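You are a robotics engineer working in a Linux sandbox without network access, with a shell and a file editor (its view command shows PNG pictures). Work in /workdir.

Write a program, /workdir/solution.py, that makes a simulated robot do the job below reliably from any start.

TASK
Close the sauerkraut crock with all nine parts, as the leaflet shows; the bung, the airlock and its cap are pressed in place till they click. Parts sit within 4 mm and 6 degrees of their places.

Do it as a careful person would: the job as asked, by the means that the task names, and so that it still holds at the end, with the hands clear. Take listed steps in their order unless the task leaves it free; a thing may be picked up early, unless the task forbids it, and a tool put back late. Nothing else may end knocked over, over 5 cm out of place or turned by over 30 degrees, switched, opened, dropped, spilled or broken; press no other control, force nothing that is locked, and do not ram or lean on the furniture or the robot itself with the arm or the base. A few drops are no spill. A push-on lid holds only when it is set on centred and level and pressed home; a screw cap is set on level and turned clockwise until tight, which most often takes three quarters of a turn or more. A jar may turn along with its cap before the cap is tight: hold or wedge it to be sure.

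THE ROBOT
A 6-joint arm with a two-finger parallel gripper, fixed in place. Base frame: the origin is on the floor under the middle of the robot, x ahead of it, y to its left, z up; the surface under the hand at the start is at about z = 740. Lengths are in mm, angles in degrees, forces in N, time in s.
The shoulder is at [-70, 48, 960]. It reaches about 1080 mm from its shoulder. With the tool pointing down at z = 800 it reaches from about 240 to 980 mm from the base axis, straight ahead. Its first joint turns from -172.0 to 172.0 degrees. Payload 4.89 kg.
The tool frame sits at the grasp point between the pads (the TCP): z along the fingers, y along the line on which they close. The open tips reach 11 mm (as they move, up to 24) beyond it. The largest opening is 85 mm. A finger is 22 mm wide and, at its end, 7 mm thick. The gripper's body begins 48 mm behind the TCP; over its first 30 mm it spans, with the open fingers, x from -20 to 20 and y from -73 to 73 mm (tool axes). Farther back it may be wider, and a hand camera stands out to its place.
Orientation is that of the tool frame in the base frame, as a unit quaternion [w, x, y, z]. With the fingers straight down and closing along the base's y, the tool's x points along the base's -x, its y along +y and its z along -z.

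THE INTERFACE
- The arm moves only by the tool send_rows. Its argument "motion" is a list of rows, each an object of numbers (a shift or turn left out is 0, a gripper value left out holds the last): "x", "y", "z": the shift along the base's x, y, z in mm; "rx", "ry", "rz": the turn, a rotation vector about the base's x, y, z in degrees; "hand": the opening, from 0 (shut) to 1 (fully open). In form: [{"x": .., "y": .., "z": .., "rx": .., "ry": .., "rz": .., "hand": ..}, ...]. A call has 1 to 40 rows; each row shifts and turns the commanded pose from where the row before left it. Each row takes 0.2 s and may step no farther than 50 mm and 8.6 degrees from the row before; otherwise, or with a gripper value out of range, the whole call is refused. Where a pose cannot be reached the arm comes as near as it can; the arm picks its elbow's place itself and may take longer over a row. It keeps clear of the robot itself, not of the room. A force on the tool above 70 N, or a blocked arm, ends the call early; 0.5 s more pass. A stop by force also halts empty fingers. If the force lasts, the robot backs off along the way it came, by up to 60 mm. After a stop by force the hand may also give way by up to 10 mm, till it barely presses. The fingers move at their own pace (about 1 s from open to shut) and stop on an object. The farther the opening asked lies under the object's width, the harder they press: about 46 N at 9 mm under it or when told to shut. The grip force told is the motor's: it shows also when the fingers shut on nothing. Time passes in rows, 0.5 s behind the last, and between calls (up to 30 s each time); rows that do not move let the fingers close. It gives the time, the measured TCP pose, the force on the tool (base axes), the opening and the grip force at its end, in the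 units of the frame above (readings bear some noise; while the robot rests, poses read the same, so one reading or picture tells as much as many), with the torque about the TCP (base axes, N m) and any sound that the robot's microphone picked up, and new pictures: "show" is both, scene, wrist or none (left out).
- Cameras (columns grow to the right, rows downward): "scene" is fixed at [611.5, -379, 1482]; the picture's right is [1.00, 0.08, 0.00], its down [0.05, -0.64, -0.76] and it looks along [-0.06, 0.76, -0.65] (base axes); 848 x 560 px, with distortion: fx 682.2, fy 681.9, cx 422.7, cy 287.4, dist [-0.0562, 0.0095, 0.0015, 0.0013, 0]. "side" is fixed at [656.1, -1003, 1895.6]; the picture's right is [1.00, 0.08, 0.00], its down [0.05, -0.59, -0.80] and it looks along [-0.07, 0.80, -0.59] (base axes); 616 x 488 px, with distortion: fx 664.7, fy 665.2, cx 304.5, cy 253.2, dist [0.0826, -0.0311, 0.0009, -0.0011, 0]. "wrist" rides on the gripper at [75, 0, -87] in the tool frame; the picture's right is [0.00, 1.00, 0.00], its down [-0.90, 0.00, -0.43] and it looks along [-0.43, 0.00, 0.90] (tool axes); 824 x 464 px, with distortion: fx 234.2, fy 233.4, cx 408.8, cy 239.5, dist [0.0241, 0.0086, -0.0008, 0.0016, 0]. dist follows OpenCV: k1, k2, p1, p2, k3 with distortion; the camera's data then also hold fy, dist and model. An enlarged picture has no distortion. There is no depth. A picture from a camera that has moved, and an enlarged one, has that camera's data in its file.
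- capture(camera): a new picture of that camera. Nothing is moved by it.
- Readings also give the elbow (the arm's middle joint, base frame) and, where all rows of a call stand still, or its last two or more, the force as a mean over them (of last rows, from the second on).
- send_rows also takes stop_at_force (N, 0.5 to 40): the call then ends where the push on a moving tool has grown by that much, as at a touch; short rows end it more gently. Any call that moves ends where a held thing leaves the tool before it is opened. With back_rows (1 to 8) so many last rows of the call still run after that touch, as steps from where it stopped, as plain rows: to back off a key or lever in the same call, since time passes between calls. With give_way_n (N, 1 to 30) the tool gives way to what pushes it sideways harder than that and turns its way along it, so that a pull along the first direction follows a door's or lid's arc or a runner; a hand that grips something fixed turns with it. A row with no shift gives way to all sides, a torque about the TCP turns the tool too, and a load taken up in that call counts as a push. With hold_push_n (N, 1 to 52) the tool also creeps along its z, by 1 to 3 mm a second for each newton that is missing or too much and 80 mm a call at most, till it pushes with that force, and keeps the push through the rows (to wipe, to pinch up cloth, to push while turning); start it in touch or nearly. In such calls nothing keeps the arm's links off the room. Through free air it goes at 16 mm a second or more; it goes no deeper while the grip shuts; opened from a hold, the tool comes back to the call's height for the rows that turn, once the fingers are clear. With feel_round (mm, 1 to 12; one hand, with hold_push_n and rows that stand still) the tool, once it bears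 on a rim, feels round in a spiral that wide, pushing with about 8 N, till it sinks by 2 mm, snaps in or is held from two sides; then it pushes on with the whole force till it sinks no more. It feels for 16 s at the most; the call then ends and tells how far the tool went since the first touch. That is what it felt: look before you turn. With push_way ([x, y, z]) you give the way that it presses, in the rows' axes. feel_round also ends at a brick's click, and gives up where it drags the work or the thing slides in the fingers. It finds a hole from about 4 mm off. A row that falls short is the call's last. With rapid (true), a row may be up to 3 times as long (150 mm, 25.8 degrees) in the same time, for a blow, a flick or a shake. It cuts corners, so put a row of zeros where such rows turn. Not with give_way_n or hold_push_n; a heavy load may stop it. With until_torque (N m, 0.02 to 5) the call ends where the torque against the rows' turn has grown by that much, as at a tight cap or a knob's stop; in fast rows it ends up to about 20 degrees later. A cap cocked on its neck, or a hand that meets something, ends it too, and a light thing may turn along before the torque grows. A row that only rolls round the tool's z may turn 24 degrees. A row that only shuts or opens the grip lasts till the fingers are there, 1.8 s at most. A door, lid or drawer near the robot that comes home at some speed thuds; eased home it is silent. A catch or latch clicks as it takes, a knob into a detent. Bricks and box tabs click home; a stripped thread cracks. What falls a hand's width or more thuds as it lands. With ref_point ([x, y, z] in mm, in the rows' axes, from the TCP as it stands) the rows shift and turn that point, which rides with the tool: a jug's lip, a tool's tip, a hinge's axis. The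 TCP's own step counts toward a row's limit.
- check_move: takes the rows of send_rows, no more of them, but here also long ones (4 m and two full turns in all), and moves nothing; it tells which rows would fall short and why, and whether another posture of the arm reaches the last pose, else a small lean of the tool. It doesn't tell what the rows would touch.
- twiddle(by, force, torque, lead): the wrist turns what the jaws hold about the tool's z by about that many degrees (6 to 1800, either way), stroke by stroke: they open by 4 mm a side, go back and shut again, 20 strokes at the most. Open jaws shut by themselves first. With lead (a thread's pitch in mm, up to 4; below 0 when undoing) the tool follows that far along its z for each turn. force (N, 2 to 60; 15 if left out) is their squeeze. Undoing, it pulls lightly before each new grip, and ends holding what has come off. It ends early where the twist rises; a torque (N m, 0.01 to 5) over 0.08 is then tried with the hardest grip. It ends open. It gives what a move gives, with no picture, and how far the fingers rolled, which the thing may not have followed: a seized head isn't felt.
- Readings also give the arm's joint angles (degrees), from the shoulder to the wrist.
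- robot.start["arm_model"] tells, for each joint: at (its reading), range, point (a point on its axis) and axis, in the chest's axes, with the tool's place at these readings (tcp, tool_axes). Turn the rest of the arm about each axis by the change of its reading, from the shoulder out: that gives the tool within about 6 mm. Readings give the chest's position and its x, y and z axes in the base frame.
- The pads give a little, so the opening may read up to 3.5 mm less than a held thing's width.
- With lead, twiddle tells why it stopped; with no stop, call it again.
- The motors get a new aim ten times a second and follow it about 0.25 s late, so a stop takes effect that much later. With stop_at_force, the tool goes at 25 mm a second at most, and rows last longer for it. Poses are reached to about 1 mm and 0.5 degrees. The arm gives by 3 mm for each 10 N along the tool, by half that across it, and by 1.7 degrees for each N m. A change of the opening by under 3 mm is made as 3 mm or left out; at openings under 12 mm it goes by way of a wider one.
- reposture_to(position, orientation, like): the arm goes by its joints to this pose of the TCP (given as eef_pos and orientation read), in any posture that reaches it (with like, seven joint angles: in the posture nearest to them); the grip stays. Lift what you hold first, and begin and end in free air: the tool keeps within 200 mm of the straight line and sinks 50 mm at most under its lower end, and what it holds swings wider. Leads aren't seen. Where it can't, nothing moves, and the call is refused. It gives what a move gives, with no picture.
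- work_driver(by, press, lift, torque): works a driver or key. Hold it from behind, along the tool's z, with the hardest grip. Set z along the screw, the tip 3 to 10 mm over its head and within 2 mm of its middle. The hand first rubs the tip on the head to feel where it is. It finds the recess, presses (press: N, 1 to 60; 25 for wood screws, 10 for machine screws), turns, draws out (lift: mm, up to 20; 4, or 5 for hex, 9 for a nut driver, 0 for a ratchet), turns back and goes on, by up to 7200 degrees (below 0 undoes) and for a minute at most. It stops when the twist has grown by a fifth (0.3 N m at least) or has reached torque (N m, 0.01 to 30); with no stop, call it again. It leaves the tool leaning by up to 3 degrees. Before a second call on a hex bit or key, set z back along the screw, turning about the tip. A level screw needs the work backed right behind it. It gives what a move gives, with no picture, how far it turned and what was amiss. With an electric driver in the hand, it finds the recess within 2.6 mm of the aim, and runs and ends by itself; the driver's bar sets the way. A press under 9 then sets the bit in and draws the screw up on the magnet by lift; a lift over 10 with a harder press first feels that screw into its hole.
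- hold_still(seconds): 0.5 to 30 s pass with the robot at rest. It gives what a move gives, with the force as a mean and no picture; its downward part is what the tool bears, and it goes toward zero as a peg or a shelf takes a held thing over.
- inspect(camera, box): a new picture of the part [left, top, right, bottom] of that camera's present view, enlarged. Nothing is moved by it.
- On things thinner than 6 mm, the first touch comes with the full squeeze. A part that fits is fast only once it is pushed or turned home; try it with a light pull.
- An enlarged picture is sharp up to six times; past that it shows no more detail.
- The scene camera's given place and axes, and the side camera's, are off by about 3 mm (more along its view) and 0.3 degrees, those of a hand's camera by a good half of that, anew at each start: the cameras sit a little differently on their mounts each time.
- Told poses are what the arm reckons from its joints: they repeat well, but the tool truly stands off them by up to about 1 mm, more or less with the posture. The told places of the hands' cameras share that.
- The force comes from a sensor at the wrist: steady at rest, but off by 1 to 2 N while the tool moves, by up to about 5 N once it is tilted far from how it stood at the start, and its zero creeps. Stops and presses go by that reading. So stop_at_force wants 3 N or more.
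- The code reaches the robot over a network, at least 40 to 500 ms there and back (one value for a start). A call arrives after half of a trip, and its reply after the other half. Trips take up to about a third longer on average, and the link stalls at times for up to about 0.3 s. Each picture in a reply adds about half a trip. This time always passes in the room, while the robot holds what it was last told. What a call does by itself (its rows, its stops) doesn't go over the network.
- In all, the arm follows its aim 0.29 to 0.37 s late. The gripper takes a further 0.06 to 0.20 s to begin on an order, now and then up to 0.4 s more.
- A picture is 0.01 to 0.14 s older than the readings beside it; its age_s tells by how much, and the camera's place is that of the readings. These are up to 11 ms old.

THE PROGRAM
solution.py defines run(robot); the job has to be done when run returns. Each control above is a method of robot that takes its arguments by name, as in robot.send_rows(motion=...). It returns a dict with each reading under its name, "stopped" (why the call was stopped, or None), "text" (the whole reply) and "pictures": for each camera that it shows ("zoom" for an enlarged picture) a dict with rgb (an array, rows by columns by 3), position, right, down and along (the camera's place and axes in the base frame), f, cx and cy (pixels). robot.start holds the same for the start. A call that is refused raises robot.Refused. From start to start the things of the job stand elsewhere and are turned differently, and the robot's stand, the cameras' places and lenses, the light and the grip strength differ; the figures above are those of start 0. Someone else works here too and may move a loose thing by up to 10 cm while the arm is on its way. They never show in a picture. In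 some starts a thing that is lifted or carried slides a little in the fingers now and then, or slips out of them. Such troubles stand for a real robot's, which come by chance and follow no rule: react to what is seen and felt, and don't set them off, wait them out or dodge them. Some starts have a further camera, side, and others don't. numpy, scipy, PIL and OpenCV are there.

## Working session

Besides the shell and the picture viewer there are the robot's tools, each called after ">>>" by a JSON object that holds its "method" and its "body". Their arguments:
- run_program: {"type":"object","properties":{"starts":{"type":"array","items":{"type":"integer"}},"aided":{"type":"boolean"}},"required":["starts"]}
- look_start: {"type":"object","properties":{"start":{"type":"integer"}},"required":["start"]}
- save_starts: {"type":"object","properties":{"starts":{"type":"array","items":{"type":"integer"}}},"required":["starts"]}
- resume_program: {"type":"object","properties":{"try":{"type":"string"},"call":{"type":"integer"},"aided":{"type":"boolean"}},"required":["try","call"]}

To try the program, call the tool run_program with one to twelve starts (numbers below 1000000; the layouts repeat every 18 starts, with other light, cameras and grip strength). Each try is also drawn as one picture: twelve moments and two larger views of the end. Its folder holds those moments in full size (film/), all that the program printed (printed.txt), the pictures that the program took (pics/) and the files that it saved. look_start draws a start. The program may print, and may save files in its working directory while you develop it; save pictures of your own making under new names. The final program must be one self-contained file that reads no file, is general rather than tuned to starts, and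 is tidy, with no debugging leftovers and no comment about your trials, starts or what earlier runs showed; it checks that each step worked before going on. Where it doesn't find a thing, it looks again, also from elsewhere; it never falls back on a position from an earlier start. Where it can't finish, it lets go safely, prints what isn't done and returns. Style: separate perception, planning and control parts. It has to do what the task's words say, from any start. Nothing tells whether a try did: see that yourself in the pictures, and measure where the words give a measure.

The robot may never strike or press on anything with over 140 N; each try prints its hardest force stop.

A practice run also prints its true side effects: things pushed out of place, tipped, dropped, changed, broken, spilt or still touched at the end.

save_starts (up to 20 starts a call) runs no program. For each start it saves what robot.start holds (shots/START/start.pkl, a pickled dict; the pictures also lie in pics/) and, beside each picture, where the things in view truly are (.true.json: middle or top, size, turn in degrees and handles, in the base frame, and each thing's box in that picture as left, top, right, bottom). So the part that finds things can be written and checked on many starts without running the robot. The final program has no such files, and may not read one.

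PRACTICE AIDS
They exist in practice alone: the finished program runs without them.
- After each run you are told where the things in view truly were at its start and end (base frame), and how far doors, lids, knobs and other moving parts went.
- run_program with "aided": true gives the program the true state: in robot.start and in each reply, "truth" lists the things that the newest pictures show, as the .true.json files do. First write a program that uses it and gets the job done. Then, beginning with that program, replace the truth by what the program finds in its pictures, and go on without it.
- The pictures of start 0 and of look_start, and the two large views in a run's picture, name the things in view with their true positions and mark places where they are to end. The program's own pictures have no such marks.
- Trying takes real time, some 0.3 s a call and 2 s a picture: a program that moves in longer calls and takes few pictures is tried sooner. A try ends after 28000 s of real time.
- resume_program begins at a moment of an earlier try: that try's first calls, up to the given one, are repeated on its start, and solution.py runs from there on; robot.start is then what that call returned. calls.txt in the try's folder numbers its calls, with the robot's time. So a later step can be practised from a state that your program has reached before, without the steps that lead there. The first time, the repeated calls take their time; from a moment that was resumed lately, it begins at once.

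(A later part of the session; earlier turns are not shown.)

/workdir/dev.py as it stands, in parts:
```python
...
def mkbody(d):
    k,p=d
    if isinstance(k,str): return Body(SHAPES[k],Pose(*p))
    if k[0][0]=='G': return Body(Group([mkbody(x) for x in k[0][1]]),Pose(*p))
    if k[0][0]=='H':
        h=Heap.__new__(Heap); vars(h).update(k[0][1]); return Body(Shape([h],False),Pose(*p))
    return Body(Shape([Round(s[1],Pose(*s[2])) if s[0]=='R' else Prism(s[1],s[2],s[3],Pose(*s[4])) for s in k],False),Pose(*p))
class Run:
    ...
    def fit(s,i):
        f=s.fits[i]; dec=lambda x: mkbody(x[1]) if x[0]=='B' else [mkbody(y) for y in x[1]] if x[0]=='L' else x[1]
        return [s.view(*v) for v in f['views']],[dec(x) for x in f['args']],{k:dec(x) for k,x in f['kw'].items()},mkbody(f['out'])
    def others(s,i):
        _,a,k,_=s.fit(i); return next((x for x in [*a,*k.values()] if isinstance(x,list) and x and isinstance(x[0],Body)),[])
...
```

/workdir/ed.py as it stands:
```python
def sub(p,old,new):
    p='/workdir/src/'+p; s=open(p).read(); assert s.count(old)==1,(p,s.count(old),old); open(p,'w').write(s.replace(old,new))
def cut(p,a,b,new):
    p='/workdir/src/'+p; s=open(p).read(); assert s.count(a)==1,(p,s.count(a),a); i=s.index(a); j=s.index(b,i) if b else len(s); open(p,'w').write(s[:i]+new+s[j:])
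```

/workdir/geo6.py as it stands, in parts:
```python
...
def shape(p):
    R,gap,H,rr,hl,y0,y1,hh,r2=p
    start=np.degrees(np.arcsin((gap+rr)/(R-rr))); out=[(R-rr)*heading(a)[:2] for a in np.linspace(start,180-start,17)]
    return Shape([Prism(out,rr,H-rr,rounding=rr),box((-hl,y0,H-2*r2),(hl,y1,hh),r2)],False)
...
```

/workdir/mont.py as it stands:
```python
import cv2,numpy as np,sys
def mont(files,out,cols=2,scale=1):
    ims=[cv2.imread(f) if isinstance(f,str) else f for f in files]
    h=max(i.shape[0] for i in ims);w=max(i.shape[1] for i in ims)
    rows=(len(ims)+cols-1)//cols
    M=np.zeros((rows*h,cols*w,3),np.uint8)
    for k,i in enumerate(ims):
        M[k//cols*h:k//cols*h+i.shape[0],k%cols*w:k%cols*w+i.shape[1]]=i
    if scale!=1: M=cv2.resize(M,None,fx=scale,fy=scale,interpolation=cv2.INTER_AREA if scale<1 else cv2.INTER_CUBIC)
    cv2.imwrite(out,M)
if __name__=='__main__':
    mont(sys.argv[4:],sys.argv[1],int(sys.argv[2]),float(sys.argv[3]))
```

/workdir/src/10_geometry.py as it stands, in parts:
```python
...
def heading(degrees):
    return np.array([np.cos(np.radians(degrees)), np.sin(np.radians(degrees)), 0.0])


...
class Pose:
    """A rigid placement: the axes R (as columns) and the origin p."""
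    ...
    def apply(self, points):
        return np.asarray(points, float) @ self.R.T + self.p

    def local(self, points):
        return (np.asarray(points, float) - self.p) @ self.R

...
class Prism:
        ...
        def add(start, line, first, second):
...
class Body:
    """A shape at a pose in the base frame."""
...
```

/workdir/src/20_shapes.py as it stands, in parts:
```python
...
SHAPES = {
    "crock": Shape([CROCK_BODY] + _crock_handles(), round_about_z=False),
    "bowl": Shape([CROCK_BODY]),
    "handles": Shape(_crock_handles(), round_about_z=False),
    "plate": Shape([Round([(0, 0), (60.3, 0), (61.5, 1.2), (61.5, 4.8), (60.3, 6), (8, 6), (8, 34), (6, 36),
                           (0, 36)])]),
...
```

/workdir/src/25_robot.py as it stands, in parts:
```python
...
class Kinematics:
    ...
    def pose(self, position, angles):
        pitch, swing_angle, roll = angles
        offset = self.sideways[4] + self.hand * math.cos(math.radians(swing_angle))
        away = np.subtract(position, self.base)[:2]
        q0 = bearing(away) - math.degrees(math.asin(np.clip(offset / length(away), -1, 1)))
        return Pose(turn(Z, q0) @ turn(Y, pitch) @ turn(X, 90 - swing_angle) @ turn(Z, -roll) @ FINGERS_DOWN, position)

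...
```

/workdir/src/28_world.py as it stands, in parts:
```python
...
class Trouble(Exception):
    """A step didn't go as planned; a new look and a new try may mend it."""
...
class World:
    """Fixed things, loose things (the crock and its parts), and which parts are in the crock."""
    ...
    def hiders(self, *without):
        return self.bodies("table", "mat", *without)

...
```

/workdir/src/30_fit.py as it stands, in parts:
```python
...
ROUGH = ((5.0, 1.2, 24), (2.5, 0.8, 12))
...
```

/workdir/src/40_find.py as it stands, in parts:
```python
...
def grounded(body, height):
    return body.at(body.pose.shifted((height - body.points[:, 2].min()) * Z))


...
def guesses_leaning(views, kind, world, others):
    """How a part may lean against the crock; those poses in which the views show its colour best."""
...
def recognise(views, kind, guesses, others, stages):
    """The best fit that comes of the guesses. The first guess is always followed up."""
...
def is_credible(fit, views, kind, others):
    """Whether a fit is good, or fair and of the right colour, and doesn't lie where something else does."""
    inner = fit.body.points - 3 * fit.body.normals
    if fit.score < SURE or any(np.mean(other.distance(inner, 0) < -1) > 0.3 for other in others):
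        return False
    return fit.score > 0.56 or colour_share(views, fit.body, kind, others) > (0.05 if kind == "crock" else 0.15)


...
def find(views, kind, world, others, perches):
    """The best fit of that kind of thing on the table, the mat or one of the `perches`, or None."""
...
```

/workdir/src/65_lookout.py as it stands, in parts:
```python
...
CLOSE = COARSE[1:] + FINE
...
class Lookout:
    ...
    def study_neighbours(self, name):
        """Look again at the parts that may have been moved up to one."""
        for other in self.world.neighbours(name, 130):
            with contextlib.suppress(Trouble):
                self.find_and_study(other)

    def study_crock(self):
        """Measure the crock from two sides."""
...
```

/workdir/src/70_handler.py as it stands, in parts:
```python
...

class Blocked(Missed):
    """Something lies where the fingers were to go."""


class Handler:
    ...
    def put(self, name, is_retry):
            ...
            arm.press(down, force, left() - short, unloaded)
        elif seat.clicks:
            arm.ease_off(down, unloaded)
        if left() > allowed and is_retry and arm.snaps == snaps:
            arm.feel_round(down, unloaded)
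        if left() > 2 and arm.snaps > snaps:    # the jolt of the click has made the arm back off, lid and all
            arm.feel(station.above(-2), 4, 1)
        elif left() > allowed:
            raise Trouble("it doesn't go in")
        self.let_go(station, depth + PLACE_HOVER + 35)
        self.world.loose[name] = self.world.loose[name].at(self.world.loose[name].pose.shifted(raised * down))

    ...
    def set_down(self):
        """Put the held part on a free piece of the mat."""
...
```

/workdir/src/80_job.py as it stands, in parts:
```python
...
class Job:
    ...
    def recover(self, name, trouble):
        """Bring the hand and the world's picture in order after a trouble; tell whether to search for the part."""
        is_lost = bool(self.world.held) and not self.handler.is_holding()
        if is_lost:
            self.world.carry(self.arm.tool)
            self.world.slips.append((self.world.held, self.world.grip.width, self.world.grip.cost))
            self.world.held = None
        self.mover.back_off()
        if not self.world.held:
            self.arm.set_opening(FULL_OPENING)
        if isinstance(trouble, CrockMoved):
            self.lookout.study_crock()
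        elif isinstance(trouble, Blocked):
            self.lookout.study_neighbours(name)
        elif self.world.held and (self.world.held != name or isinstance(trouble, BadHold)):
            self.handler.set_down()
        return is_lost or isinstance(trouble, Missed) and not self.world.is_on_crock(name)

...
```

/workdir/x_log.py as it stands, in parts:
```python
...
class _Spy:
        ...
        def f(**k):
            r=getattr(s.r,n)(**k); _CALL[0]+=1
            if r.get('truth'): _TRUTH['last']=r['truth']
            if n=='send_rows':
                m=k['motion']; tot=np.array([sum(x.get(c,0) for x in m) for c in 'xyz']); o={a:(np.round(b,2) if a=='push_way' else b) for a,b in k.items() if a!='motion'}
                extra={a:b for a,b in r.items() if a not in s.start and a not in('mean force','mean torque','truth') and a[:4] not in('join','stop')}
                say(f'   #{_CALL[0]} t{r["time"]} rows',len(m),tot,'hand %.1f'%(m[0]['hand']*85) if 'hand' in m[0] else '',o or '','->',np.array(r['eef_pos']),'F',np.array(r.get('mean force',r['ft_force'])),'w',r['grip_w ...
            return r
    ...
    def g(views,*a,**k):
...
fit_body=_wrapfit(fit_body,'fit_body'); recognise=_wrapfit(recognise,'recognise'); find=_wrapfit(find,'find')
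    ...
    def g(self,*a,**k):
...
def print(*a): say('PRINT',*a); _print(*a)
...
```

```bash
cd /workdir && grep -l "crock isn't where" runs/0{17,18,22,25,27,28,30,31,33,41,51}_*/printed.txt; cat src/40_find.py
```

```text
# ======================================================================================
# Perception: finding things by their colours
# ======================================================================================

@dataclass
class Look:
    """How a thing looks from above: its colour, and the ring or disc that has it at a height over the ground."""
    hue: tuple
    saturation: tuple
    value: tuple
    radii: tuple = (0, 0)
    height: float = 0.0
    heart: tuple = None     # the middle of that patch in the thing's frame, where it isn't the thing's middle
    shear: float = 0.0      # degrees of hue that count for each unit of saturation over that of wood


# The least score of a fit that is believed, of one that needs no second look, and of one that ends a search
SURE, FAIR, CERTAIN = 0.36, 0.45, 0.7
ANY_HUE = (-100, 400)
MAT_COLOUR = np.array([0.77, 1.0, 0.79])
LOOKS = {
    "crock": Look((8, 26), (0.28, 2), (0.2, 0.95), (65, 79), 100),
    "covered crock": Look((8, 26), (0.4, 2), (0.15, 0.88), (0, 76), 120),
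    "lid": Look((8, 26), (0.4, 2), (0.15, 0.88), (0, 76), 16),
    "plate": Look(ANY_HUE, (-1, 0.22), (0.55, 2), (0, 60), 6),
    "seal": Look((8, 27), (0.5, 2), (0.45, 2), (66, 73), 8),
    "weight": Look((190, 245), (0.1, 2), (0.12, 2), (0, 42), 16, (0, 35.5, 9)),
    "holder": Look((38, 65), (0.12, 0.6), (0.7, 2), (6, 16), 12),
    "cap": Look((-15, 13), (0.25, 2), (0.3, 2), (0, 21), 8),
    "bung": Look(ANY_HUE, (-1, 0.3), (-1, 0.5), (0, 15), 14),
    "airlock": Look(ANY_HUE, (-1, 0.19), (0.45, 2), (0, 19), 20, (0, 0, 44)),
    "float": Look((41, 72), (0.25, 2), (0.3, 2), (0, 11), 16, shear=35),
    "cloth": Look((41, 72), (0.25, 2), (0.1, 2), shear=35),
    "glare": Look(ANY_HUE, (-1, 0.2), (0.93, 2)),
    "mat": Look((75, 175), (0.12, 2), (0.12, 2)),
    "paper": Look(ANY_HUE, (-1, 0.26), (0.3, 2)),
}
# The tilts at which things lie
RESTS = {"cap": (0, 22, 180), "bung": (0, 75, 180), "airlock": (0, 90), "float": (0, 90, 180)}
RESTS_AFTER_FALL = {"plate": (20, 40), "weight": (24, 45), "seal": (20, 40), "lid": (20, 40), "bung": (25,),
                    "airlock": (180,), "cap": (90, 158)}


def likeness(view, kind):
    """For each pixel, from 0 to 1, how well it has that kind's colour."""
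    look = LOOKS[kind]
    hue, saturation, value = view.hsv
    result = 1.0
    for channel, (low, high), soft in zip((hue + look.shear * (saturation - 0.4), saturation, value),
                                          (look.hue, look.saturation, look.value), (4, 0.08, 0.1)):
        result = result * np.clip(np.minimum(channel - low, high - channel) / soft + 0.5, 0, 1)
    return result


def white_balance(views, mat):
    """The gains for red, green and blue that give the mat its true colour in the views of one camera."""
    points = mat.points[mat.normals[:, 2] > 0.9]
    colours = []
    for view in views:
        columns, rows = view.project(points[view.shows(points)])[0].astype(int).T
        colours.append(view.rgb[rows, columns] + 1.0)
    colours = np.vstack(colours)
    colours = colours[(colours.argmax(axis=1) == 1) & (colours[:, 1] > 50) & (colours[:, 1] < 245)]
    return np.float32(MAT_COLOUR / np.median(colours / colours[:, 1:2], axis=0) if len(colours) > 50 else np.ones(3))


def colour_share(views, body, kind, others):
    """How much of what the views show of a body has that kind's colour."""
    found = []
    for view in views:
        facing = np.sum(body.normals * unit(view.pose.p - body.points), axis=1) > 0.3
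        points = (body.points + 0.3 * body.normals)[facing]
        columns, rows = view.project(points[view.shows(points, [body, *others])])[0].astype(int).T
        found.append(likeness(view, kind)[rows, columns])
    return float(np.concatenate(found).sum() / max(sum(map(len, found)), 5))


class Chart:
    """A grid of points in space, onto which pictures are laid."""

    def __init__(self, pose, low, high, step):
        self.pose, self.low, self.step = pose, np.array(low, float), step
        xs, ys = (np.arange(a, b + step / 2, step) for a, b in zip(low, high))
        self.points = pose.apply(np.stack([*np.meshgrid(xs, ys), np.zeros((len(ys), len(xs)))], axis=-1))

    def drape(self, bodies):
        """Lift the points of a level chart onto the tops of the bodies."""
        for body in bodies:
            cells = np.round((self.pose.local(body.points)[:, 1::-1] - self.low[::-1]) / self.step).astype(int)
            inside = np.all((cells >= 0) & (cells < self.points.shape[:2]), axis=1)
            tops = np.zeros(self.points.shape[:2], np.float32)
            np.maximum.at(tops, tuple(cells[inside].T), body.points[inside, 2])
            self.points[..., 2] = np.maximum(self.points[..., 2], ndimage.grey_closing(tops, int(15 / self.step)))
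        return self

    def sample(self, view, values):
        pixels = view.project(self.points)[0].astype(np.float32)
        return cv2.remap(values.astype(np.float32), pixels[..., 0], pixels[..., 1], cv2.INTER_LINEAR)

    def seen(self, view, others):
        """1 where the view shows the chart's points, else 0."""
        some = self.points[2::4, 2::4]
        mask = view.shows(some.reshape(-1, 3), others).reshape(some.shape[:2]).astype(np.float32)
        return cv2.resize(mask, self.points.shape[1::-1], interpolation=cv2.INTER_NEAREST)

    def ring(self, inner, outer):
        reach = np.arange(-int(outer / self.step), int(outer / self.step) + 1) * self.step
        radius = np.hypot(*np.meshgrid(reach, reach))
        kernel = ((radius >= inner) & (radius <= outer)).astype(np.float32)
        return kernel / kernel.sum()


def work_area(mat, step):
    return Chart(mat.pose, (-720, -450), (720, 330), step)


def find_mat(view):
    """The work board, with its y pointing away from the robot, or None."""
    green = likeness(view, "mat")
    best_share, best_pose = 0.4, None
    for yaw in np.arange(0, 360, 2.0):
        chart = Chart(Pose(turn(Z, yaw), (0, 0, TABLE_HEIGHT + MAT_HEIGHT)), (-900, 250), (900, 1200), 8)
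        share = cv2.blur(chart.sample(view, green), (int(MAT_LENGTH / 8), int(MAT_WIDTH / 8)),
                         borderType=cv2.BORDER_CONSTANT)
        peak = np.unravel_index(share.argmax(), share.shape)
        if share[peak] > best_share:
            best_share, best_pose = share[peak], Pose(chart.pose.R, chart.points[peak] - MAT_HEIGHT * Z)
    if best_pose is None:
        return None
    return fit_body([view], Body(SHAPES["mat"], best_pose), (15, 15, 0), 0, 2, ((30, 6, 30), (10, 2.5, 20))).body


def find_leaflet(views, mat):
    """The leaflet, which leans back from the mat's far edge, or None."""
    chart = Chart(mat.pose @ Pose(turn(X, 90 - LEAFLET_LEAN), (0, MAT_WIDTH / 2 + 10, 0)), (-700, 10), (700, 280), 5)
    seen = [chart.seen(view, ()) for view in views]
    paper = sum(chart.sample(view, likeness(view, "paper")) * mask for view, mask in zip(views, seen))
    share = np.sum(paper / np.maximum(sum(seen), 1), axis=0) / np.maximum(np.sum(sum(seen) > 0, axis=0), 10)
    share = ndimage.uniform_filter1d(share, int(LEAFLET_WIDTH / chart.step), mode="constant")
    if share.max() < 0.25:
        return None
    sheet = Body(SHAPES["sheet"], chart.pose @ Pose(p=(-700 + chart.step * share.argmax(), 0, 0)))
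    sheet = fit_body(views, sheet, (20, 3, 3), (1.5, 0), 0, ((45, 5, 60), (10, 2.5, 20))).body
    return Body(SHAPES["leaflet"], Pose(mat.pose.R, sheet.pose.p))


def find_cloth(views, world):
    """Cloth that has the float's colour, or None."""
    chart = work_area(world.fixed["mat"], 3)
    chart.points[..., 2] += 15
    seen = [chart.seen(view, world.hiders("cloth")) for view in views]
    share = sum(chart.sample(view, likeness(view, "cloth")) * mask for view, mask in zip(views, seen))
    footprint = cv2.GaussianBlur(share / np.maximum(sum(seen), 1), (0, 0), 2) > 0.4
    footprint = ndimage.binary_opening(ndimage.binary_fill_holes(footprint), chart.ring(0, 21) > 0)
    if not footprint.any():
        return None
    return Body(Shape([Heap(footprint, chart.low, chart.step, 80)], round_about_z=False), chart.pose)


def spots(views, kind, world, others, grounds):
    """Points on the ground where that kind of thing seems to be, the likeliest first."""
    name = "covered crock" if kind == "crock" and "lid" in world.seated else kind
    look = LOOKS[name]
    chart = work_area(world.fixed["mat"], 3).drape(grounds)
    chart.points[..., 2] += look.height
    inner, outer = look.radii
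    own = chart.ring(inner, outer)
    around = chart.ring(outer + 9, outer + 24) if inner < 20 else chart.ring(0, inner - 25)
    colour, cover = 0.0, 0.0
    for view in views:
        seen = chart.seen(view, others)
        if look.hue != ANY_HUE:
            seen = seen * (1 - chart.sample(view, likeness(view, "glare")))
        colour, cover = colour + chart.sample(view, likeness(view, name)) * seen, cover + seen
    response = ((cv2.filter2D(colour, -1, own) - 1.2 * cv2.filter2D(colour, -1, around))
                / (cv2.filter2D(cover, -1, own) + 0.4 * len(views) ** 0.5))
    found, least = [], 0.04
    while len(found) < 10 and response.max() > least:
        point = chart.points[np.unravel_index(response.argmax(), response.shape)]
        if inner > 20 or all(other.distance(point[None])[0] > min(outer / 2, 8) or other in grounds
                             for other in others):
            found.append(point - look.height * Z)
            least = max(least, 0.2 * response.max())
        response[np.linalg.norm(chart.points - point, axis=2) < 1.5 * SHAPES[kind].radius] = 0
    return found


def attitudes(kind, has_fallen):
    """The ways in which that kind of thing may come to rest."""
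    tilts = RESTS.get(kind, (0,)) + (RESTS_AFTER_FALL.get(kind, ()) if has_fallen else ())
    found = []
    for tilt in tilts:
        ways = (0,) if tilt % 180 == 0 else range(0, 360, 24 if 60 < tilt < 120 else 60)
        yaws = range(0, 360, 30 if tilt else 20) if kind == "weight" else (0,)
        found += [turn(heading(way), tilt) @ turn(Z, yaw) for way in ways for yaw in yaws]
    return found


def heart(kind):
    return np.array(LOOKS[kind].heart or SHAPES[kind].middle, float)


def grounded(body, height):
    return body.at(body.pose.shifted((height - body.points[:, 2].min()) * Z))


def guesses_at(point, kind, world, is_ground=False):
    """How a thing may lie whose heart is at a point, or over a point of the ground."""
    shape = SHAPES[kind] if kind != "crock" else world.shell("bowl").shape if world.seated else SHAPES["bowl"]
    guesses = [Body(shape, Pose(axes, point - axes @ heart(kind)))
               for axes in attitudes(kind, world.may_have_fallen(kind))]
    return [grounded(body, point[2]) for body in guesses] if is_ground else guesses


def guesses_leaning(views, kind, world, others):
    """How a part may lean against the crock; those poses in which the views show its colour best."""
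    crock, guesses = world.loose["crock"], []
    for way, tilt in itertools.product(range(0, 360, 12), range(35, 80, 10)):
        body = Body(SHAPES[kind], Pose(turn(heading(way + 90), tilt), crock.middle + 190 * heading(way)))
        body = grounded(body, world.ground(crock.middle + 150 * heading(way)))
        for _ in range(3):
            body = body.at(body.pose.shifted(-heading(way) * crock.distance(body.points[::3], 200).min()))
        guesses.append(body)
    return sorted(guesses, key=lambda guess: -colour_share(views, guess, kind, others))[:12]


def end_for_end(body, kind):
    return body.at(body.pose @ Pose(turn(Y, 180), 2 * heart(kind)[2] * Z))


def right_way_round(views, fit, kind, stages, others, margin=0.0):
    """A fit, or that of the same thing end for end if the pictures bear that out better."""
    if kind not in ("airlock", "float", "cap"):
        return fit
    reverse = fit_body(views, end_for_end(fit.body, kind), 2, 3, 0, stages, others)
    return reverse if reverse.evidence > fit.evidence + margin and reverse.score > SURE else fit


def distinct(fits):
    """The fits, the best first, without those that only repeat a better one."""
    found = []
    for fit in sorted(fits, key=lambda fit: -fit.score):
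        if all(length(fit.body.middle - other.body.middle) > 3
               or angle_between(fit.body.pose.axis, other.body.pose.axis) > 7 for other in found):
            found.append(fit)
    return found


def recognise(views, kind, guesses, others, stages):
    """The best fit that comes of the guesses. The first guess is always followed up."""
    spin = 10 if kind == "weight" else 0
    reach = float(np.clip(guesses[0].shape.radius / 3.5, 9, 20))
    tries = [fit_body(views, body, reach / 2, 8, spin, ((reach, reach / 6, 24), (reach / 2, reach / 9, 8)), others)
             for body in guesses]
    best = max((fit_body(views, fit.body, 3, 5, spin / 2, stages, others)
                for fit in tries[:1] + distinct(tries[1:])[:5]), key=lambda fit: fit.score)
    if kind == "crock":
        handles = max((fit_body(views, Body(SHAPES["handles"], best.body.pose @ Pose(turn(Z, yaw))), 0.5, 0.2, 5,
                                COARSE, [best.body, *others]) for yaw in range(0, 180, 10)), key=lambda fit: fit.score)
        yaw = bearing(best.body.pose.R.T @ handles.body.pose.R[:, 0])
        best.body = Body(SHAPES["crock"], best.body.pose @ Pose(turn(Z, yaw)))
    return right_way_round(views, best, kind, stages, others)


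def right_side_up(views, fit, guesses, others, stages):
    """The fit of a weight, or one upside down if the views show no handle on top of it."""
    slab, handle = (Body(Shape([solid], round_about_z=False), fit.body.pose) for solid in fit.body.shape.solids)
    if fit.body.tilt > 90 or fit_body(views, handle, 0.3, 0.3, 0.3, FINE[:1], [slab, *others]).score > SURE:
        return fit
    guesses = [end_for_end(body, "weight") for body in (fit.body, *guesses)]
    inverted = recognise(views, "weight", guesses, others, stages)
    return inverted if inverted.score > 0.9 * fit.score else fit


def is_credible(fit, views, kind, others):
    """Whether a fit is good, or fair and of the right colour, and doesn't lie where something else does."""
    inner = fit.body.points - 3 * fit.body.normals
    if fit.score < SURE or any(np.mean(other.distance(inner, 0) < -1) > 0.3 for other in others):
        return False
    return fit.score > 0.56 or colour_share(views, fit.body, kind, others) > (0.05 if kind == "crock" else 0.15)


def exposure(fit, others):
    """The largest share of a fitted body that one of its views shows."""
    return max([view.shows(fit.body.points[::3], others).mean() for view in fit.scores], default=0.0)


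def find(views, kind, world, others, perches):
    """The best fit of that kind of thing on the table, the mat or one of the `perches`, or None."""

    def hovering(body, point):
        lowest = body.points[:, 2].min()
        return lowest - np.clip(lowest, TABLE_HEIGHT - 4, max(point[2], TABLE_HEIGHT + MAT_HEIGHT) + 8)

    def merit(fit, point):
        doubts = sum(length(fit.body.middle - place) < 20 for other, place in world.mirages if other == kind)
        trust = ((1 if len(fit.scores) > 1 else 0.7) * min(1, 0.2 + 1.2 * exposure(fit, others))
                 * min(1, 0.7 + 2 * colour_share(views, fit.body, kind, others)))
        return fit.score * trust - abs(hovering(fit.body, point)) / 40 - 0.2 * doubts

    def places():
        mat = world.fixed["mat"]
        yield from spots(views, kind, world, others, [mat])
        if perches:
            yield from (point for point in spots(views, kind, world, others, [mat, *perches])
                        if point[2] > mat.middle[2] + 25)

    def candidates():
        for point in places():
            fit = recognise(views, kind, guesses_at(point, kind, world, is_ground=True), others, ROUGH)
            yield fit, point
            if fit.score > SURE and hovering(fit.body, point):
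                # Seen well from one side only: slide it along that line of sight onto the ground.
                sight = fit.body.middle - max(fit.scores, key=fit.scores.get).pose.p
                rise = world.ground(fit.body.middle) - fit.body.points[:, 2].min()
                slid = fit.body.pose.apply(heart(kind)) + sight * rise / sight[2]
                yield recognise(views, kind, guesses_at(slid, kind, world), others, ROUGH), point
        if kind in ("plate", "seal", "lid") and world.may_have_fallen(kind):
            guesses = guesses_leaning(views, kind, world, others)
            yield recognise(views, kind, guesses, others, ROUGH), world.loose["crock"].pose.p

    best, best_merit = None, 0.0
    for fit, point in candidates():
        if fit.score > best_merit and merit(fit, point) > best_merit and is_credible(fit, views, kind, others):
            best, best_merit = fit, merit(fit, point)
            if best_merit > CERTAIN:
                break
    return best
```

```bash
cd /workdir && cat src/28_world.py
```

```text
# ======================================================================================
# What is known about the table
# ======================================================================================

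TABLE_HEIGHT = 740.0
HOME_DISTANCE, HOME_ANGLE = 3.2, 4.5


class Trouble(Exception):
    """A step didn't go as planned; a new look and a new try may mend it."""


def kind_of(name):
    return name.split()[0]


@dataclass
class Seat:
    """Where a part goes: on the axis of its support, so high over the support's origin."""
    support: str
    height: float
    entry: float            # how far it goes down from where it first may touch
    clicks: bool = False
    creep: float = 0.0      # on a slope it, or what it bears, creeps down by this much times the slope's sine

    def allowance(self, axis):
        """The shift up the slope that makes up for the creep."""
        return self.creep * (Z - axis[2] * axis)

    def way_out(self, axis):
        """The direction from home to the middle of the seat's mouth."""
        return unit(self.entry * axis - self.allowance(axis))


SEATS = {
    "plate": Seat("crock", 55, 49, creep=8),
    "weight": Seat("crock", 61, 43, creep=17),
    "seal": Seat("crock", 100, 4),
    "lid": Seat("crock", 104, 7, creep=5),
    "bung": Seat("lid", 25, 12, clicks=True),
    "airlock": Seat("bung", 4, 20, clicks=True),
    "float": Seat("airlock", 27, 41),
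    "cap": Seat("airlock", 60.5, 7.5, clicks=True),
}
ORDER = ("plate", "weight 1", "weight 2", "seal", "lid", "bung", "airlock", "float", "cap")
COVERS = ("seal", "lid", "bung", "airlock")


class World:
    """Fixed things, loose things (the crock and its parts), and which parts are in the crock."""

    def __init__(self):
        self.fixed = {"table": Body(Shape([box((-2000, -2000, -999), (2000, 2000, 0))]), along_axis(TABLE_HEIGHT))}
        self.loose = {}
        self.seated = []
        self.handled = set()    # the parts that have been lifted, and so may have fallen anywhere
        self.slips = []         # (name, width, cost) of the grips out of which a part has slipped
        self.mirages = []       # (kind, place) where a close look didn't find what was expected
        self.blocks = []        # the tool poses on the way to which the fingers met something
        self.held = None        # the name of the part in the hand
        self.grip = None

    def bodies(self, *without):
        return [body for name, body in {**self.fixed, **self.loose}.items() if name not in without]

    def grounds(self):
        return [self.fixed["table"], self.fixed["mat"]]

    def hiders(self, *without):
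        return self.bodies("table", "mat", *without)

    def load(self):
        """The held part in the tool's frame, or None."""
        return self.held and Body(SHAPES[kind_of(self.held)], self.grip.pose.inverse())

    def carry(self, tool):
        """Put the held part where the hand has it."""
        if self.held:
            self.loose[self.held] = self.load().at(tool @ self.load().pose)

    def may_have_fallen(self, kind):
        return any(kind_of(name) == kind and name not in self.seated for name in self.handled)

    def neighbours(self, name, within):
        """The other parts that lie about within a distance of one, the nearest first."""
        gaps = {other: self.loose[other].distance(self.loose[name].points, within + 1).min()
                for other in ORDER if other in self.loose and other not in (name, *self.seated)}
        return [other for other in sorted(gaps, key=gaps.get) if gaps[other] < within]

    def members(self, name):
        """The names of a thing and of all that sits in it."""
        return [name, *self.seated] if name == "crock" else [name]

    def shell(self, crock="crock"):
        """The crock and the parts that close it as one body, in the crock's frame."""
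        frame = self.loose["crock"].pose
        parts = [self.loose[name].at(frame.inverse() @ self.loose[name].pose) for name in self.seated if name in COVERS]
        return Body(Group([Body(SHAPES[crock], Pose()), *parts]), frame)

    def move_crock(self, pose):
        change = pose @ self.loose["crock"].pose.inverse()
        for name in self.members("crock"):
            self.loose[name] = self.loose[name].at(change @ self.loose[name].pose)

    def ground(self, point):
        """The height of the mat or the table under a point."""
        mat = self.fixed["mat"]
        probe = np.array([[point[0], point[1], mat.middle[2]]])
        return mat.pose.p[2] + MAT_HEIGHT * (mat.distance(probe)[0] < 0)

    def is_on_crock(self, name):
        return name in self.loose and length(self.loose["crock"].pose.local(self.loose[name].middle)[:2]) < 75

    def seats(self, name):
        """The poses in which a part is home, leaving aside the free spin of a round one."""
        seat = SEATS[kind_of(name)]
        home = self.loose[seat.support].pose @ along_axis(seat.height)
        home = home.shifted(seat.allowance(home.axis))
        if kind_of(name) != "weight":
            return [home]
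        taken = [self.loose[other].middle for other in self.seated if kind_of(other) == "weight" and other != name]
        return [pose for pose in (home, home @ Pose(turn(Z, 180))) if all(pose.local(point)[1] < 0 for point in taken)]

    def misplacement(self, name):
        """How far a part is from home: sideways, upward, and in degrees."""
        body = self.loose[name]
        errors = []
        for seat in self.seats(name):
            offset = seat.local(body.middle) - body.shape.middle
            angle = angle_between(seat.axis, body.pose.axis) if body.shape.is_round else length(
                rotvec(seat.R.T @ body.pose.R))
            errors.append((length(offset[:2]), offset[2], angle))
        return min(errors, key=lambda error: error[0])

    def is_home(self, name):
        sideways, upward, angle = self.misplacement(name)
        if name == "float":     # once it is down in the airlock, its walls keep it within the limits
            return sideways < 5 and abs(upward) < 2.5
        return math.hypot(sideways, upward) < HOME_DISTANCE and angle < HOME_ANGLE

    def is_near_home(self, name):
        sideways, upward, _ = self.misplacement(name)
        return sideways < 12 and abs(upward) < 20

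    def is_entered(self, name):
        """Whether a part that clicks sits in the mouth of its seat, ready to be pressed."""
        seat, (sideways, upward, angle) = SEATS[kind_of(name)], self.misplacement(name)
        return seat.clicks and sideways < 4 and upward < seat.entry - 1.2 and angle < 11
```

```bash
cd /workdir && grep -n "INJECT\|PRINT\|TROUBLE\| find \| recognise weight" runs/058_start23/log.txt | cut -c1-190 | sed -n 12,70p; ls runs/058_start23/film; cat dev.py | head -60
```

```text
36:  fit16 find weight v 12 0.75 [0.79, 0.73, 0.74, 0.7] mid [402.2 863.3 768.3] tilt 0.5 yaw -45.2 
38:  fit17 find cap v 12 0.82 [0.84, 0.81, 0.81] mid [616.6 110.9 745.1] tilt 1.6 yaw 0.2 
40:  fit18 find bung v 12 0.75 [0.8, 0.72, 0.68, 0.81] mid [644.6 256.2 750.7] tilt 1.6 yaw -0.0 
42:  fit19 find airlock v 12 0.66 [0.66, 0.61, 0.65, 0.67, 0.7] mid [708.2 351.7 765.5] tilt 89.4 yaw 5.4 
44:  fit20 find holder v 12 0.76 [0.77, 0.75, 0.77] mid [832.2 239.1 755.3] tilt 2.2 yaw -0.0 
46:  fit21 find float v 12 0.76 [0.8, 0.78, 0.66, 0.81] mid [668.2 191.8 753.5] tilt 1.3 yaw 0.0 
71:TROUBLE in take stopped in row 5: the held thing left the tool; the commanded pose is now the measured one
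72:PRINT plate: stopped in row 5: the held thing left the tool; the commanded pose is now the measured one
81:  fit26 find plate v [21, 22] 0.78 [0.76, 0.8] mid [486.1 668.1 771.2] tilt 0.4 yaw -0.0 
126:  fit34 recognise weight v [31, 32] 0.51 [0.5, 0.52] mid [384.2 616.7 768.1] tilt 0.5 yaw -44.9 
140:TROUBLE in take stopped in row 5: the held thing left the tool; the commanded pose is now the measured one
141:PRINT weight 1: stopped in row 5: the held thing left the tool; the commanded pose is now the measured one
150:  fit36 find weight v [35, 36] 0.70 [0.74, 0.65] mid [381.7 619.7 759.8] tilt 4.3 yaw -44.3 
153:  fit37 recognise weight v [37, 38] 0.63 [0.63, 0.63] mid [383.9 617.1 768.3] tilt 0.3 yaw -44.8 
173:INJECT weight 1 4 10
174:TROUBLE in line_up let go
175:PRINT weight 1: let go
182:  fit40 find weight v [41, 42] 0.43 [0.53, 0.22] mid [494.  642.2 780.4] tilt 43.4 yaw 148.3 
185:  fit41 recognise weight v [43, 44] 0.43 [0.53, 0.22] mid [494.9 640.6 780. ] tilt 43.3 yaw 149.5 
187:  fit43 recognise weight v [43, 44] 0.59 [0.63, 0.46] mid [489.4 631.1 768.4] tilt 136.7 yaw -30.5 
201:  fit44 recognise weight v [45, 46] 0.60 [0.63, 0.56] mid [453.6 634.8 769.2] tilt 136.3 yaw -26.5 
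233:  fit47 recognise weight v [51, 52] 0.64 [0.73, 0.47] mid [454.2 634.7 769.9] tilt 136.2 yaw -26.3 
254:TROUBLE in take stopped in row 5: the held thing left the tool; the commanded pose is now the measured one
255:PRINT weight 1: stopped in row 5: the held thing left the tool; the commanded pose is now the measured one
264:  fit50 find weight v [57, 58] 0.56 [0.59, 0.49] mid [454.  632.8 755.5] tilt 32.5 yaw 153.4 
267:  fit51 recognise weight v [59, 60] 0.54 [0.66, 0.35] mid [459.6 644.  780.8] tilt 47.4 yaw 153.3 
269:  fit53 recognise weight v [59, 60] 0.78 [0.77, 0.78] mid [453.9 633.7 769.3] tilt 136.4 yaw -26.5 
283:  fit54 recognise weight v [61, 62] 0.58 [0.61, 0.55] mid [468.3 684.6 781.7] tilt 43.6 yaw 147.0 
285:  fit56 recognise weight v [61, 62] 0.76 [0.75, 0.77] mid [462.2 675.4 770.1] tilt 136.4 yaw -33.0 
299:  fit57 recognise weight v [63, 64] 0.33 [0.31, 0.36] mid [495.1 721.6 777.5] tilt 43.9 yaw 157.2 
301:  fit59 recognise weight v [63, 64] 0.39 [0.04, 0.74] mid [495.4 728.7 771.7] tilt 136.0 yaw -146.7 
302:TROUBLE in study it isn't where it was
303:PRINT weight 1: it isn't where it was; looking again
316:  fit62 find seal v 12 0.78 [0.74, 0.81, 0.76, 0.81] mid [305.5 724.3 758.6] tilt 0.4 yaw -0.0 
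324:TROUBLE in search it isn't in sight
325:PRINT weight 1: it isn't in sight
346:  fit75 find weight v 12 0.47 [0.36, 0.39, 0.7, 0.59] mid [506.  745.6 764.2] tilt 22.1 yaw -27.0 
349:  fit76 recognise weight v [93, 94] 0.39 [0.4, 0.38] mid [514.9 748.8 766. ] tilt 33.3 yaw 135.2 
351:  fit78 recognise weight v [93, 94] 0.44 [0.47, 0.42] mid [527.7 753.4 746.8] tilt 145.2 yaw -45.0 
365:  fit79 recognise weight v [95, 96] 0.41 [0.39, 0.42] mid [563.8 710.1 762.4] tilt 144.0 yaw -44.9 
366:TROUBLE in study it isn't where it was
367:PRINT weight 1: it isn't where it was; looking again
386:TROUBLE in search it isn't in sight
387:PRINT weight 1: it isn't in sight
409:TROUBLE in search it isn't in sight
410:PRINT weight 1: it isn't in sight
431:  fit101 find weight v 12 0.52 [0.53, 0.62, 0.57, 0.47, 0.35] mid [513.3 713.8 776.6] tilt 42.6 yaw -23.8 
434:  fit102 recognise weight v [139, 140] 0.23 [0.11, 0.34] mid [514.3 706.5 783.7] tilt 32.8 yaw -24.7 
436:TROUBLE in study it isn't where it was
438:  fit104 find weight v 12 0.52 [0.53, 0.62, 0.57, 0.47, 0.35] mid [513.3 713.8 776.6] tilt 42.6 yaw -23.8 
441:  fit105 recognise weight v [141, 142] 0.33 [0.11, 0.53] mid [518.4 707.6 783.4] tilt 45.2 yaw 32.0 
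443:  fit107 recognise weight v [141, 142] 0.37 [0.08, 0.67] mid [505.9 709.2 771.3] tilt 135.1 yaw -146.0 
457:TROUBLE in take the fingers didn't close on it as they should
458:PRINT weight 1: the fingers didn't close on it as they should
481:  fit116 find weight v 12 0.39 [0.32, 0.44, 0.42, 0.38] mid [506.8 734.  776.3] tilt 42.1 yaw -13.5 
484:  fit117 recognise weight v [159, 160] 0.30 [0.14, 0.46] mid [502.1 738.4 769. ] tilt 65.9 yaw -13.4 
486:TROUBLE in study it isn't where it was
489:TROUBLE in search it isn't in sight
490:PRINT weight 1: it isn't in sight
00_0s.png
01_57s.png
02_101s.png
03_131s.png
04_172s.png
05_231s.png
06_324s.png
07_427s.png
08_578s.png
09_796s.png
10_1193s.png
11_1390s.png
import glob,pickle,json,time,sys
for f in sorted(glob.glob('/workdir/src/*.py')):
    exec(compile(open(f).read(),f,'exec'))
from mont import mont
np.set_printoptions(precision=2,suppress=True,linewidth=160)
def draw(view,bodies,others=(),size=500,crop=True,col=(0,255,255),gain=True):
    im=view.rgb[:,:,::-1].astype(np.float32)
    if gain: im=255*(im/255)**0.7
    im=im.astype(np.uint8).copy()
    b=bodies[0]; c,d=view.project(b.middle); h=1.2*b.shape.radius*view.f/d*np.linalg.norm(b.middle-view.pose.p)/d if crop else None
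    if crop:
        s=size/(2*h); M=np.array([[s,0,size/2-s*c[0]],[0,s,size/2-s*c[1]]]); im=cv2.warpAffine(im,M,(size,size),flags=cv2.INTER_LINEAR)
    else: M=np.eye(3)[:2]
    for b in bodies:
        P,_,_,w=b.shape.edges(b.pose.local(view.pose.p),b.shape.radius/14); P=b.pose.apply(P)
        ok=view.shows(P,[o for o in others if o is not b]); px=view.project(P)[0]@M[:,:2].T+M[:,2]
        for p,ww in zip(px[ok],w[ok]): cv2.circle(im,(int(p[0]*16),int(p[1]*16)),14,col if ww>.7 else (255,0,255),-1,cv2.LINE_AA,4)
    return im
def undist(p):
    K=np.array([[p['f'],0,p['cx']],[0,p['fy'],p['cy']],[0,0,1]]); K2=K.copy(); K2[1,1]=p['f']
    return dict(p,rgb=cv2.undistort(p['rgb'],K,np.array(p['dist']),None,K2))
def toolof(r): q=r['orientation']; return Pose(Rotation.from_quat([*q[1:],q[0]]).as_matrix(),r['eef_pos'])
def survey_log(i):
    D=pickle.load(open(glob.glob(f'runs/00[678]_start{i}/log.pkl')[0],'rb')); K=Kinematics(D['start']); V={}
    for l in D['log']:
        tool=Pose(*l['tool']); v=View(l['cam'],l['pic'],None,K.bodies(tool,l['w'])[:1 if l['cam']=='wrist' else None]); v.tool=tool; v.w=l['w']; V.setdefault(l['tag'],[]).append(v)
    T={}
    for t in json.load(open(f'shots/{i}/pics/000_scene.true.json'))['things']+[t for L in D['truth'] for t in L]:
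        n={'sauerkraut crock':'crock','press plate':'plate','half-moon weight':'weight','crock seal':'seal','crock lid':'lid','rubber bung':'bung','airlock':'airlock','airlock float':'float','airlock cap':'cap'}.get(t['name'],t['name'])
        if n=='weight': n='weight 1' if 'weight 1' not in T or length(np.subtract(T['weight 1']['centre'],t['centre']))<5 else 'weight 2'
        T[n]=t
    return V,T,K,D
def pad_mount(v):
    bl,sl=v.blockers,v.slack; v.blockers=[]; v.slack=0.01
    f=fit_body([v],Body(Shape(pad_boxes(v.w),False),v.tool),2.0,0,0,((5,0.6,40),(1.5,0.25,12))); v.blockers,v.slack=bl,sl
    return v.told.inverse()@v.tool@f.body.pose.inverse()@v.told
def mkbody(d):
    k,p=d
    if isinstance(k,str): return Body(SHAPES[k],Pose(*p))
    if k[0][0]=='G': return Body(Group([mkbody(x) for x in k[0][1]]),Pose(*p))
    if k[0][0]=='H':
        h=Heap.__new__(Heap); vars(h).update(k[0][1]); return Body(Shape([h],False),Pose(*p))
    return Body(Shape([Round(s[1],Pose(*s[2])) if s[0]=='R' else Prism(s[1],s[2],s[3],Pose(*s[4])) for s in k],False),Pose(*p))
class Run:
    def __init__(s,name):
        s.dir=sorted(glob.glob(f"/workdir/runs/{name}*"))[0] if not name.startswith('runs') else name
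        s.L=pickle.load(open(s.dir+'/log.pkl','rb')); s.K=Kinematics(s.L['start']); s.fits=s.L['fits']
    def view(s,i,pose=None,slack=None):
        l=s.L['views'][i]; tool=Pose(*l['tool'])
        v=View(l['cam'],dict(l['pic'],rgb=cv2.imdecode(l['jpg'],1)),None,s.K.bodies(tool,l['w'])[:1 if l['cam']=='wrist' else None],slack or l['slack'])
        v.pose=Pose(*(pose or l['pose'])); v.tool=tool; v.id=i; v.w=l['w']; return v
    def fit(s,i):
        f=s.fits[i]; dec=lambda x: mkbody(x[1]) if x[0]=='B' else [mkbody(y) for y in x[1]] if x[0]=='L' else x[1]
        return [s.view(*v) for v in f['views']],[dec(x) for x in f['args']],{k:dec(x) for k,x in f['kw'].items()},mkbody(f['out'])
    def others(s,i):
        _,a,k,_=s.fit(i); return next((x for x in [*a,*k.values()] if isinstance(x,list) and x and isinstance(x[0],Body)),[])
    def show(s,i,size=420,body=None):
        V,a,k,b=s.fit(i); o=s.others(i); b=body or b
        return [draw(v,[b],o,size) for v in V if v.shows(b.points[::20]).any()]
```

```bash
cd /workdir && export OMP_NUM_THREADS=1 && grep -n "INJECT\|search\|fit[0-9]* \(find\|recognise\) plate" runs/058_start28/log.txt | cut -c1-170 | head -12; cat > t29.py <<'E'
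from dev import *
R=Run('058_start24'); V,a,k,out=R.fit(74); hid=R.others(74)
print('out',out.middle,out.tilt)
sh=a[0]
for name,b in (('as is',sh),('grounded',grounded(sh,752))):
    t=time.time(); f=fit_body(V,b,6,3,0,ROUGH,hid); g=fit_body(V,f.body,2,2,2,CLOSE,hid); print(name,f.score,g.score,g.body.pose.p,g.body.tilt,time.time()-t)
print(ROUGH,CLOSE)
E
python3 t29.py; cat t8.py | head -30
```

```text
17:  fit6 find plate v 8 0.76 [0.74, 0.78] mid [514.8 769.  770.9] tilt 0.5 yaw -0.0 
30:  fit13 find plate v 12 0.71 [0.68, 0.65, 0.73, 0.77, 0.74] mid [515.2 768.9 770.6] tilt 0.3 yaw 0.0 
57:  fit24 recognise plate v [17, 18] 0.73 [0.74, 0.73] mid [514.6 768.8 770.2] tilt 0.2 yaw 0.0 
73:INJECT plate 8 12
79:search plate [call 37, cpu 67]
97:  fit34 find plate v 12 0.56 [0.5, 0.84, 0.5, 0.32, 0.7] mid [346.9 777.3 783.2] tilt 5.5 yaw 0.9 
100:  fit35 recognise plate v [35, 36] 0.36 [0.52, 0.19] mid [340.8 778.6 779.4] tilt 1.0 yaw 0.6 
103:  fit36 find plate v 12 0.56 [0.5, 0.84, 0.5, 0.32, 0.7] mid [346.9 777.3 783.2] tilt 5.5 yaw 0.9 
106:  fit37 recognise plate v [37, 38] 0.33 [0.48, 0.17] mid [342.9 783.7 779. ] tilt 5.1 yaw 0.7 
109:  fit38 find plate v 12 0.42 [0.48, 0.37] mid [277.1 950.4 772.4] tilt 21.9 yaw 1.2 
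112:  fit39 recognise plate v [39, 40] 0.11 [0.08, 0.14] mid [262.4 960.7 763.4] tilt 17.5 yaw -0.1 
115:  fit40 find plate v 12 0.37 [0.42, 0.35, 0.37, 0.25, 0.84] mid [556.  510.7 862.7] tilt 23.6 yaw 2.0 
out [555.79 451.97 797.55] 1.1128996047539383
as is 0.42613567617017367 0.2989426860757272 [557.58 446.9  747.84] 0.46660206647597663 0.652285099029541
grounded 0.43437922847804766 0.31255486782950714 [557.39 446.17 749.11] 0.35675309460874544 0.7508542537689209
((5.0, 1.2, 24), (2.5, 0.8, 12)) ((4.0, 0.8, 24), (3.0, 0.5, 24), (1.5, 0.25, 12))
from t7 import *
import dev
d=sorted(glob.glob(f'runs/{sys.argv[1]}*'))[0]; name=sys.argv[2]; r=Run(d); T=truth(int(d.split('start')[1]))
cache=f'/tmp/id_{d[5:]}.pkl'
V,W,lk=setup(r)
try:
    fx,lo,poses=pickle.load(open(cache,'rb')); W.fixed={k:mkbody(v) for k,v in fx.items()}; W.loose={k:mkbody(v) for k,v in lo.items()}
    lk.eyes.balance(V,W.fixed['mat'])
    for v,p in zip(V,poses): v.pose=Pose(*p)
except FileNotFoundError:
    lk.identify(V,lk.whole)
    def _pp(p): return (p.R,p.p)
    def _db(b):
        if isinstance(b.shape.solids[0],Heap): return ([('H',vars(b.shape.solids[0]))],_pp(b.pose))
        for k,s in SHAPES.items():
            if s is b.shape: return (k,_pp(b.pose))
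        return ([('R',s.outline,_pp(s.pose)) if isinstance(s,Round) else ('P',s.outline,s.bottom,s.top,_pp(s.pose)) for s in b.shape.solids],_pp(b.pose))
    pickle.dump(({k:_db(b) for k,b in W.fixed.items()},{k:_db(b) for k,b in W.loose.items()},[_pp(v.pose) for v in V]),open(cache,'wb'))
if __name__=='__main__':
    kind=kind_of(name); others=W.hiders(name)
    for n in T:
        if kind_of(n)==kind: print('true',n,T[n]['centre'],'mat-local',W.fixed['mat'].pose.local(T[n]['centre']))
    print('leaflet',W.fixed['mat'].pose.local(W.fixed['leaflet'].pose.p))
    for p in spots(V,kind,W,others,[W.fixed['mat']]):
        f=recognise(V,kind,guesses_at(p,kind,W,True),others,ROUGH); pts,nr=f.body.shape.skin; inner=f.body.pose.apply(pts-3*nr)
        print(p,'->',f.body.middle,'tilt %.0f sc %.2f'%(f.body.tilt,f.score),[round(s,2) for s in f.scores.values()],'low %.0f'%f.body.points[:,2].min(),'col %.2f'%colour_share(V,f.body,kind,others),'ovl %.2f'%max(np.mean(o.distance(inner,0)<-1) for o in others),'exp %.2f'%exposure(f,others))
```

```bash
cd /workdir && export OMP_NUM_THREADS=1 && grep -c "PRINT.*doesn't go in" runs/0{25,27,30,31,33,41,51}_*/log.txt | grep -v ":0"; python3 - <<'E'
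from ed import *
sub('40_find.py','''def guesses_leaning(views, kind, world, others):
    """How a part may lean against the crock; those poses in which the views show its colour best."""
    crock, guesses = world.loose["crock"], []
''','''def guesses_by_crock(views, kind, world, others):
    """How a part may lie across the crock or lean against it; those poses in which the views show its colour best."""
    crock = world.loose["crock"]
    guesses = [Body(SHAPES[kind], crock.pose @ Pose(p=aside * heading(way) + crock.shape.height * Z))
               for way in range(0, 360, 20) for aside in (25, 50, 75)]
''')
sub('40_find.py','''            guesses = guesses_leaning(views, kind, world, others)
            yield recognise(views, kind, guesses, others, ROUGH), world.loose["crock"].pose.p
''','''            crock, guesses = world.loose["crock"], guesses_by_crock(views, kind, world, others)
            yield recognise(views, kind, guesses, others, ROUGH), crock.pose.apply(crock.shape.height * Z)
''')
sub('70_handler.py','''class Blocked(Missed):''','''class Jam(BadHold):
    """The part won't go in, so the crock has to be measured anew as well."""


class Blocked(Missed):''')
sub('70_handler.py','''            raise Trouble("it doesn't go in")''','''            raise (Jam if is_retry else Trouble)("it doesn't go in")''')
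sub('80_job.py','''        if isinstance(trouble, CrockMoved):
            self.lookout.study_crock()
        elif isinstance(trouble, Blocked):
            self.lookout.study_neighbours(name)
        elif self.world.held and (self.world.held != name or isinstance(trouble, BadHold)):
            self.handler.set_down()
''','''        elif self.world.held != name or isinstance(trouble, BadHold):
            self.handler.set_down()
        if isinstance(trouble, (CrockMoved, Jam)):
            self.lookout.study_crock()
        elif isinstance(trouble, Blocked):
            self.lookout.study_neighbours(name)
''')
E
cat > t30.py <<'E'
from dev import *
R=Run('058_start28')
for i in (26,28,30,34,40):
    f=R.fits[i] if i<len(R.fits) else None
    if not f or f['fn']!='find': continue
    V,a,k,out=R.fit(i); sn=[s for s in R.L['snaps'] if s['nfit']<=i][-1]
    W=World(); W.fixed={q:mkbody(b) for q,b in sn['fixed'].items()}; W.loose={q:mkbody(b) for q,b in sn['loose'].items()}; W.handled={'plate'}
    for v in V:
        g=sn['gains'].get(v.camera)
        if g is not None and hasattr(v,'gains'): v.gains=g
    t=time.time(); r=find(V,'plate',W,W.hiders('plate'),[W.loose['crock']]); print(i,out.middle,'->',r and (r.body.middle,r.body.tilt,r.score),time.time()-t)
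E
python3 t30.py; sed -n 1,73p src/45_eyes.py | grep -n "gain"
```

```text
runs/030_start78/log.txt:1
34 [346.93 777.27 783.23] -> (array([556.09, 571.97, 874.63]), 0.1771629686789631, np.float64(0.7455122095772488)) 62.86448788642883
40 [556.03 510.74 862.72] -> (array([556.09, 571.97, 874.63]), 0.1771629686789631, np.float64(0.7455122095772488)) 72.35249996185303
13:        self.gains = {}
32:        view.gains = self.gains.get(camera, view.gains)
49:            self.gains[camera] = white_balance([view for view in views if view.camera == camera], mat)
51:            view.gains = self.gains[view.camera]
```

```bash
cd /workdir && export OMP_NUM_THREADS=1 && cat > t31.py <<'E'
from dev import *
for run in sorted(glob.glob('runs/058_*'))+sorted(glob.glob('runs/034_*')):
    R=Run(run); done=set()
    for i,f in enumerate(R.fits):
        if f['fn']!='find' or i<23: continue
        kind=f['args'][0][1]
        if kind not in('seal','lid','plate') or (kind,len(f['views'])) in done: continue
        sn=[s for s in R.L['snaps'] if s['nfit']<=i][-1]
        if 'crock' not in sn['loose']: continue
        done.add((kind,len(f['views'])))
        V,a,k,out=R.fit(i)
        W=World(); W.fixed={q:mkbody(b) for q,b in sn['fixed'].items()}; W.loose={q:mkbody(b) for q,b in sn['loose'].items()}; W.handled={kind}; W.seated=sn['seated']
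        for v in V: v.gains=sn['gains'].get(v.camera,v.gains)
        o=W.hiders(kind); g=guesses_by_crock(V,kind,W,o); r=recognise(V,kind,g,o,ROUGH)
        print(run[5:],kind,len(V),'found %.2f'%f['score'],'| by crock',W.loose['crock'].pose.local(r.body.middle),'tilt %.0f sc %.2f'%(r.body.tilt,r.score),is_credible(r,V,kind,o))
E
python3 t31.py
```

```text
058_start20 plate 2 found 0.78 | by crock [-86.08 -33.09  59.67] tilt 87 sc 0.24 False
058_start20 seal 2 found 0.78 | by crock [121.52  20.72  57.79] tilt 49 sc 0.78 True
058_start21 plate 2 found 0.77 | by crock [-8.84 98.06 59.55] tilt 82 sc 0.47 False
058_start23 plate 2 found 0.78 | by crock [  37.01 -105.26   46.16] tilt 36 sc 0.16 False
058_start23 seal 12 found 0.78 | by crock [ 0.66 -1.45 97.87] tilt 2 sc 0.62 False
058_start24 seal 2 found 0.80 | by crock [-119.44   62.41   55.32] tilt 41 sc 0.54 True
058_start24 lid 2 found 0.81 | by crock [-123.12  -91.45   17.7 ] tilt 0 sc 0.81 True
058_start28 plate 12 found 0.56 | by crock [ 59.55  45.04 122.67] tilt 0 sc 0.75 True
058_start28 plate 2 found 0.45 | by crock [   1.15 -102.46   61.72] tilt 65 sc 0.45 True
058_start29 seal 2 found 0.74 | by crock [136.07  31.48  40.4 ] tilt 42 sc 0.72 True
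034_start37 plate 12 found 0.80 | by crock [ 2.35  5.23 81.24] tilt 2 sc 0.67 True
034_start38 plate 2 found 0.40 | by crock [ -13.78 -121.2    61.62] tilt 56 sc 0.39 True
034_start38 plate 12 found 0.55 | by crock [ 2.3  -5.46 87.75] tilt 11 sc 0.55 True
034_start38 seal 2 found 0.82 | by crock [118.96  13.18  59.87] tilt 50 sc 0.81 True
034_start38 lid 2 found 0.82 | by crock [ -3.54   1.11 112.61] tilt 1 sc 0.54 True
034_start40 plate 2 found 0.52 | by crock [ 61.26 -60.46  45.08] tilt 88 sc 0.48 True
034_start40 plate 12 found 0.81 | by crock [-2.66  7.28 83.7 ] tilt 7 sc 0.64 True
034_start40 seal 2 found 0.80 | by crock [ -0.22   0.59 102.05] tilt 8 sc 0.65 True
034_start40 lid 2 found 0.79 | by crock [ 101.41 -109.37    7.3 ] tilt 0 sc 0.78 True
034_start45 plate 2 found 0.82 | by crock [83.75 76.6  40.47] tilt 34 sc 0.23 False
034_start45 seal 2 found 0.82 | by crock [102.69 -36.21  41.63] tilt 56 sc 0.27 False
034_start45 lid 2 found 0.81 | by crock [105.49 -14.26  66.17] tilt 58 sc 0.19 False
034_start47 plate 2 found 0.78 | by crock [  44.5  -107.57   32.54] tilt 42 sc 0.12 False
034_start51 plate 2 found 0.82 | by crock [-44.39  91.4   60.46] tilt 76 sc 0.14 False
034_start51 seal 2 found 0.82 | by crock [-53.2  -26.19  56.02] tilt 83 sc 0.77 True
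034_start51 lid 2 found 0.81 | by crock [-96.51 -21.93  45.25] tilt 65 sc 0.26 False
```

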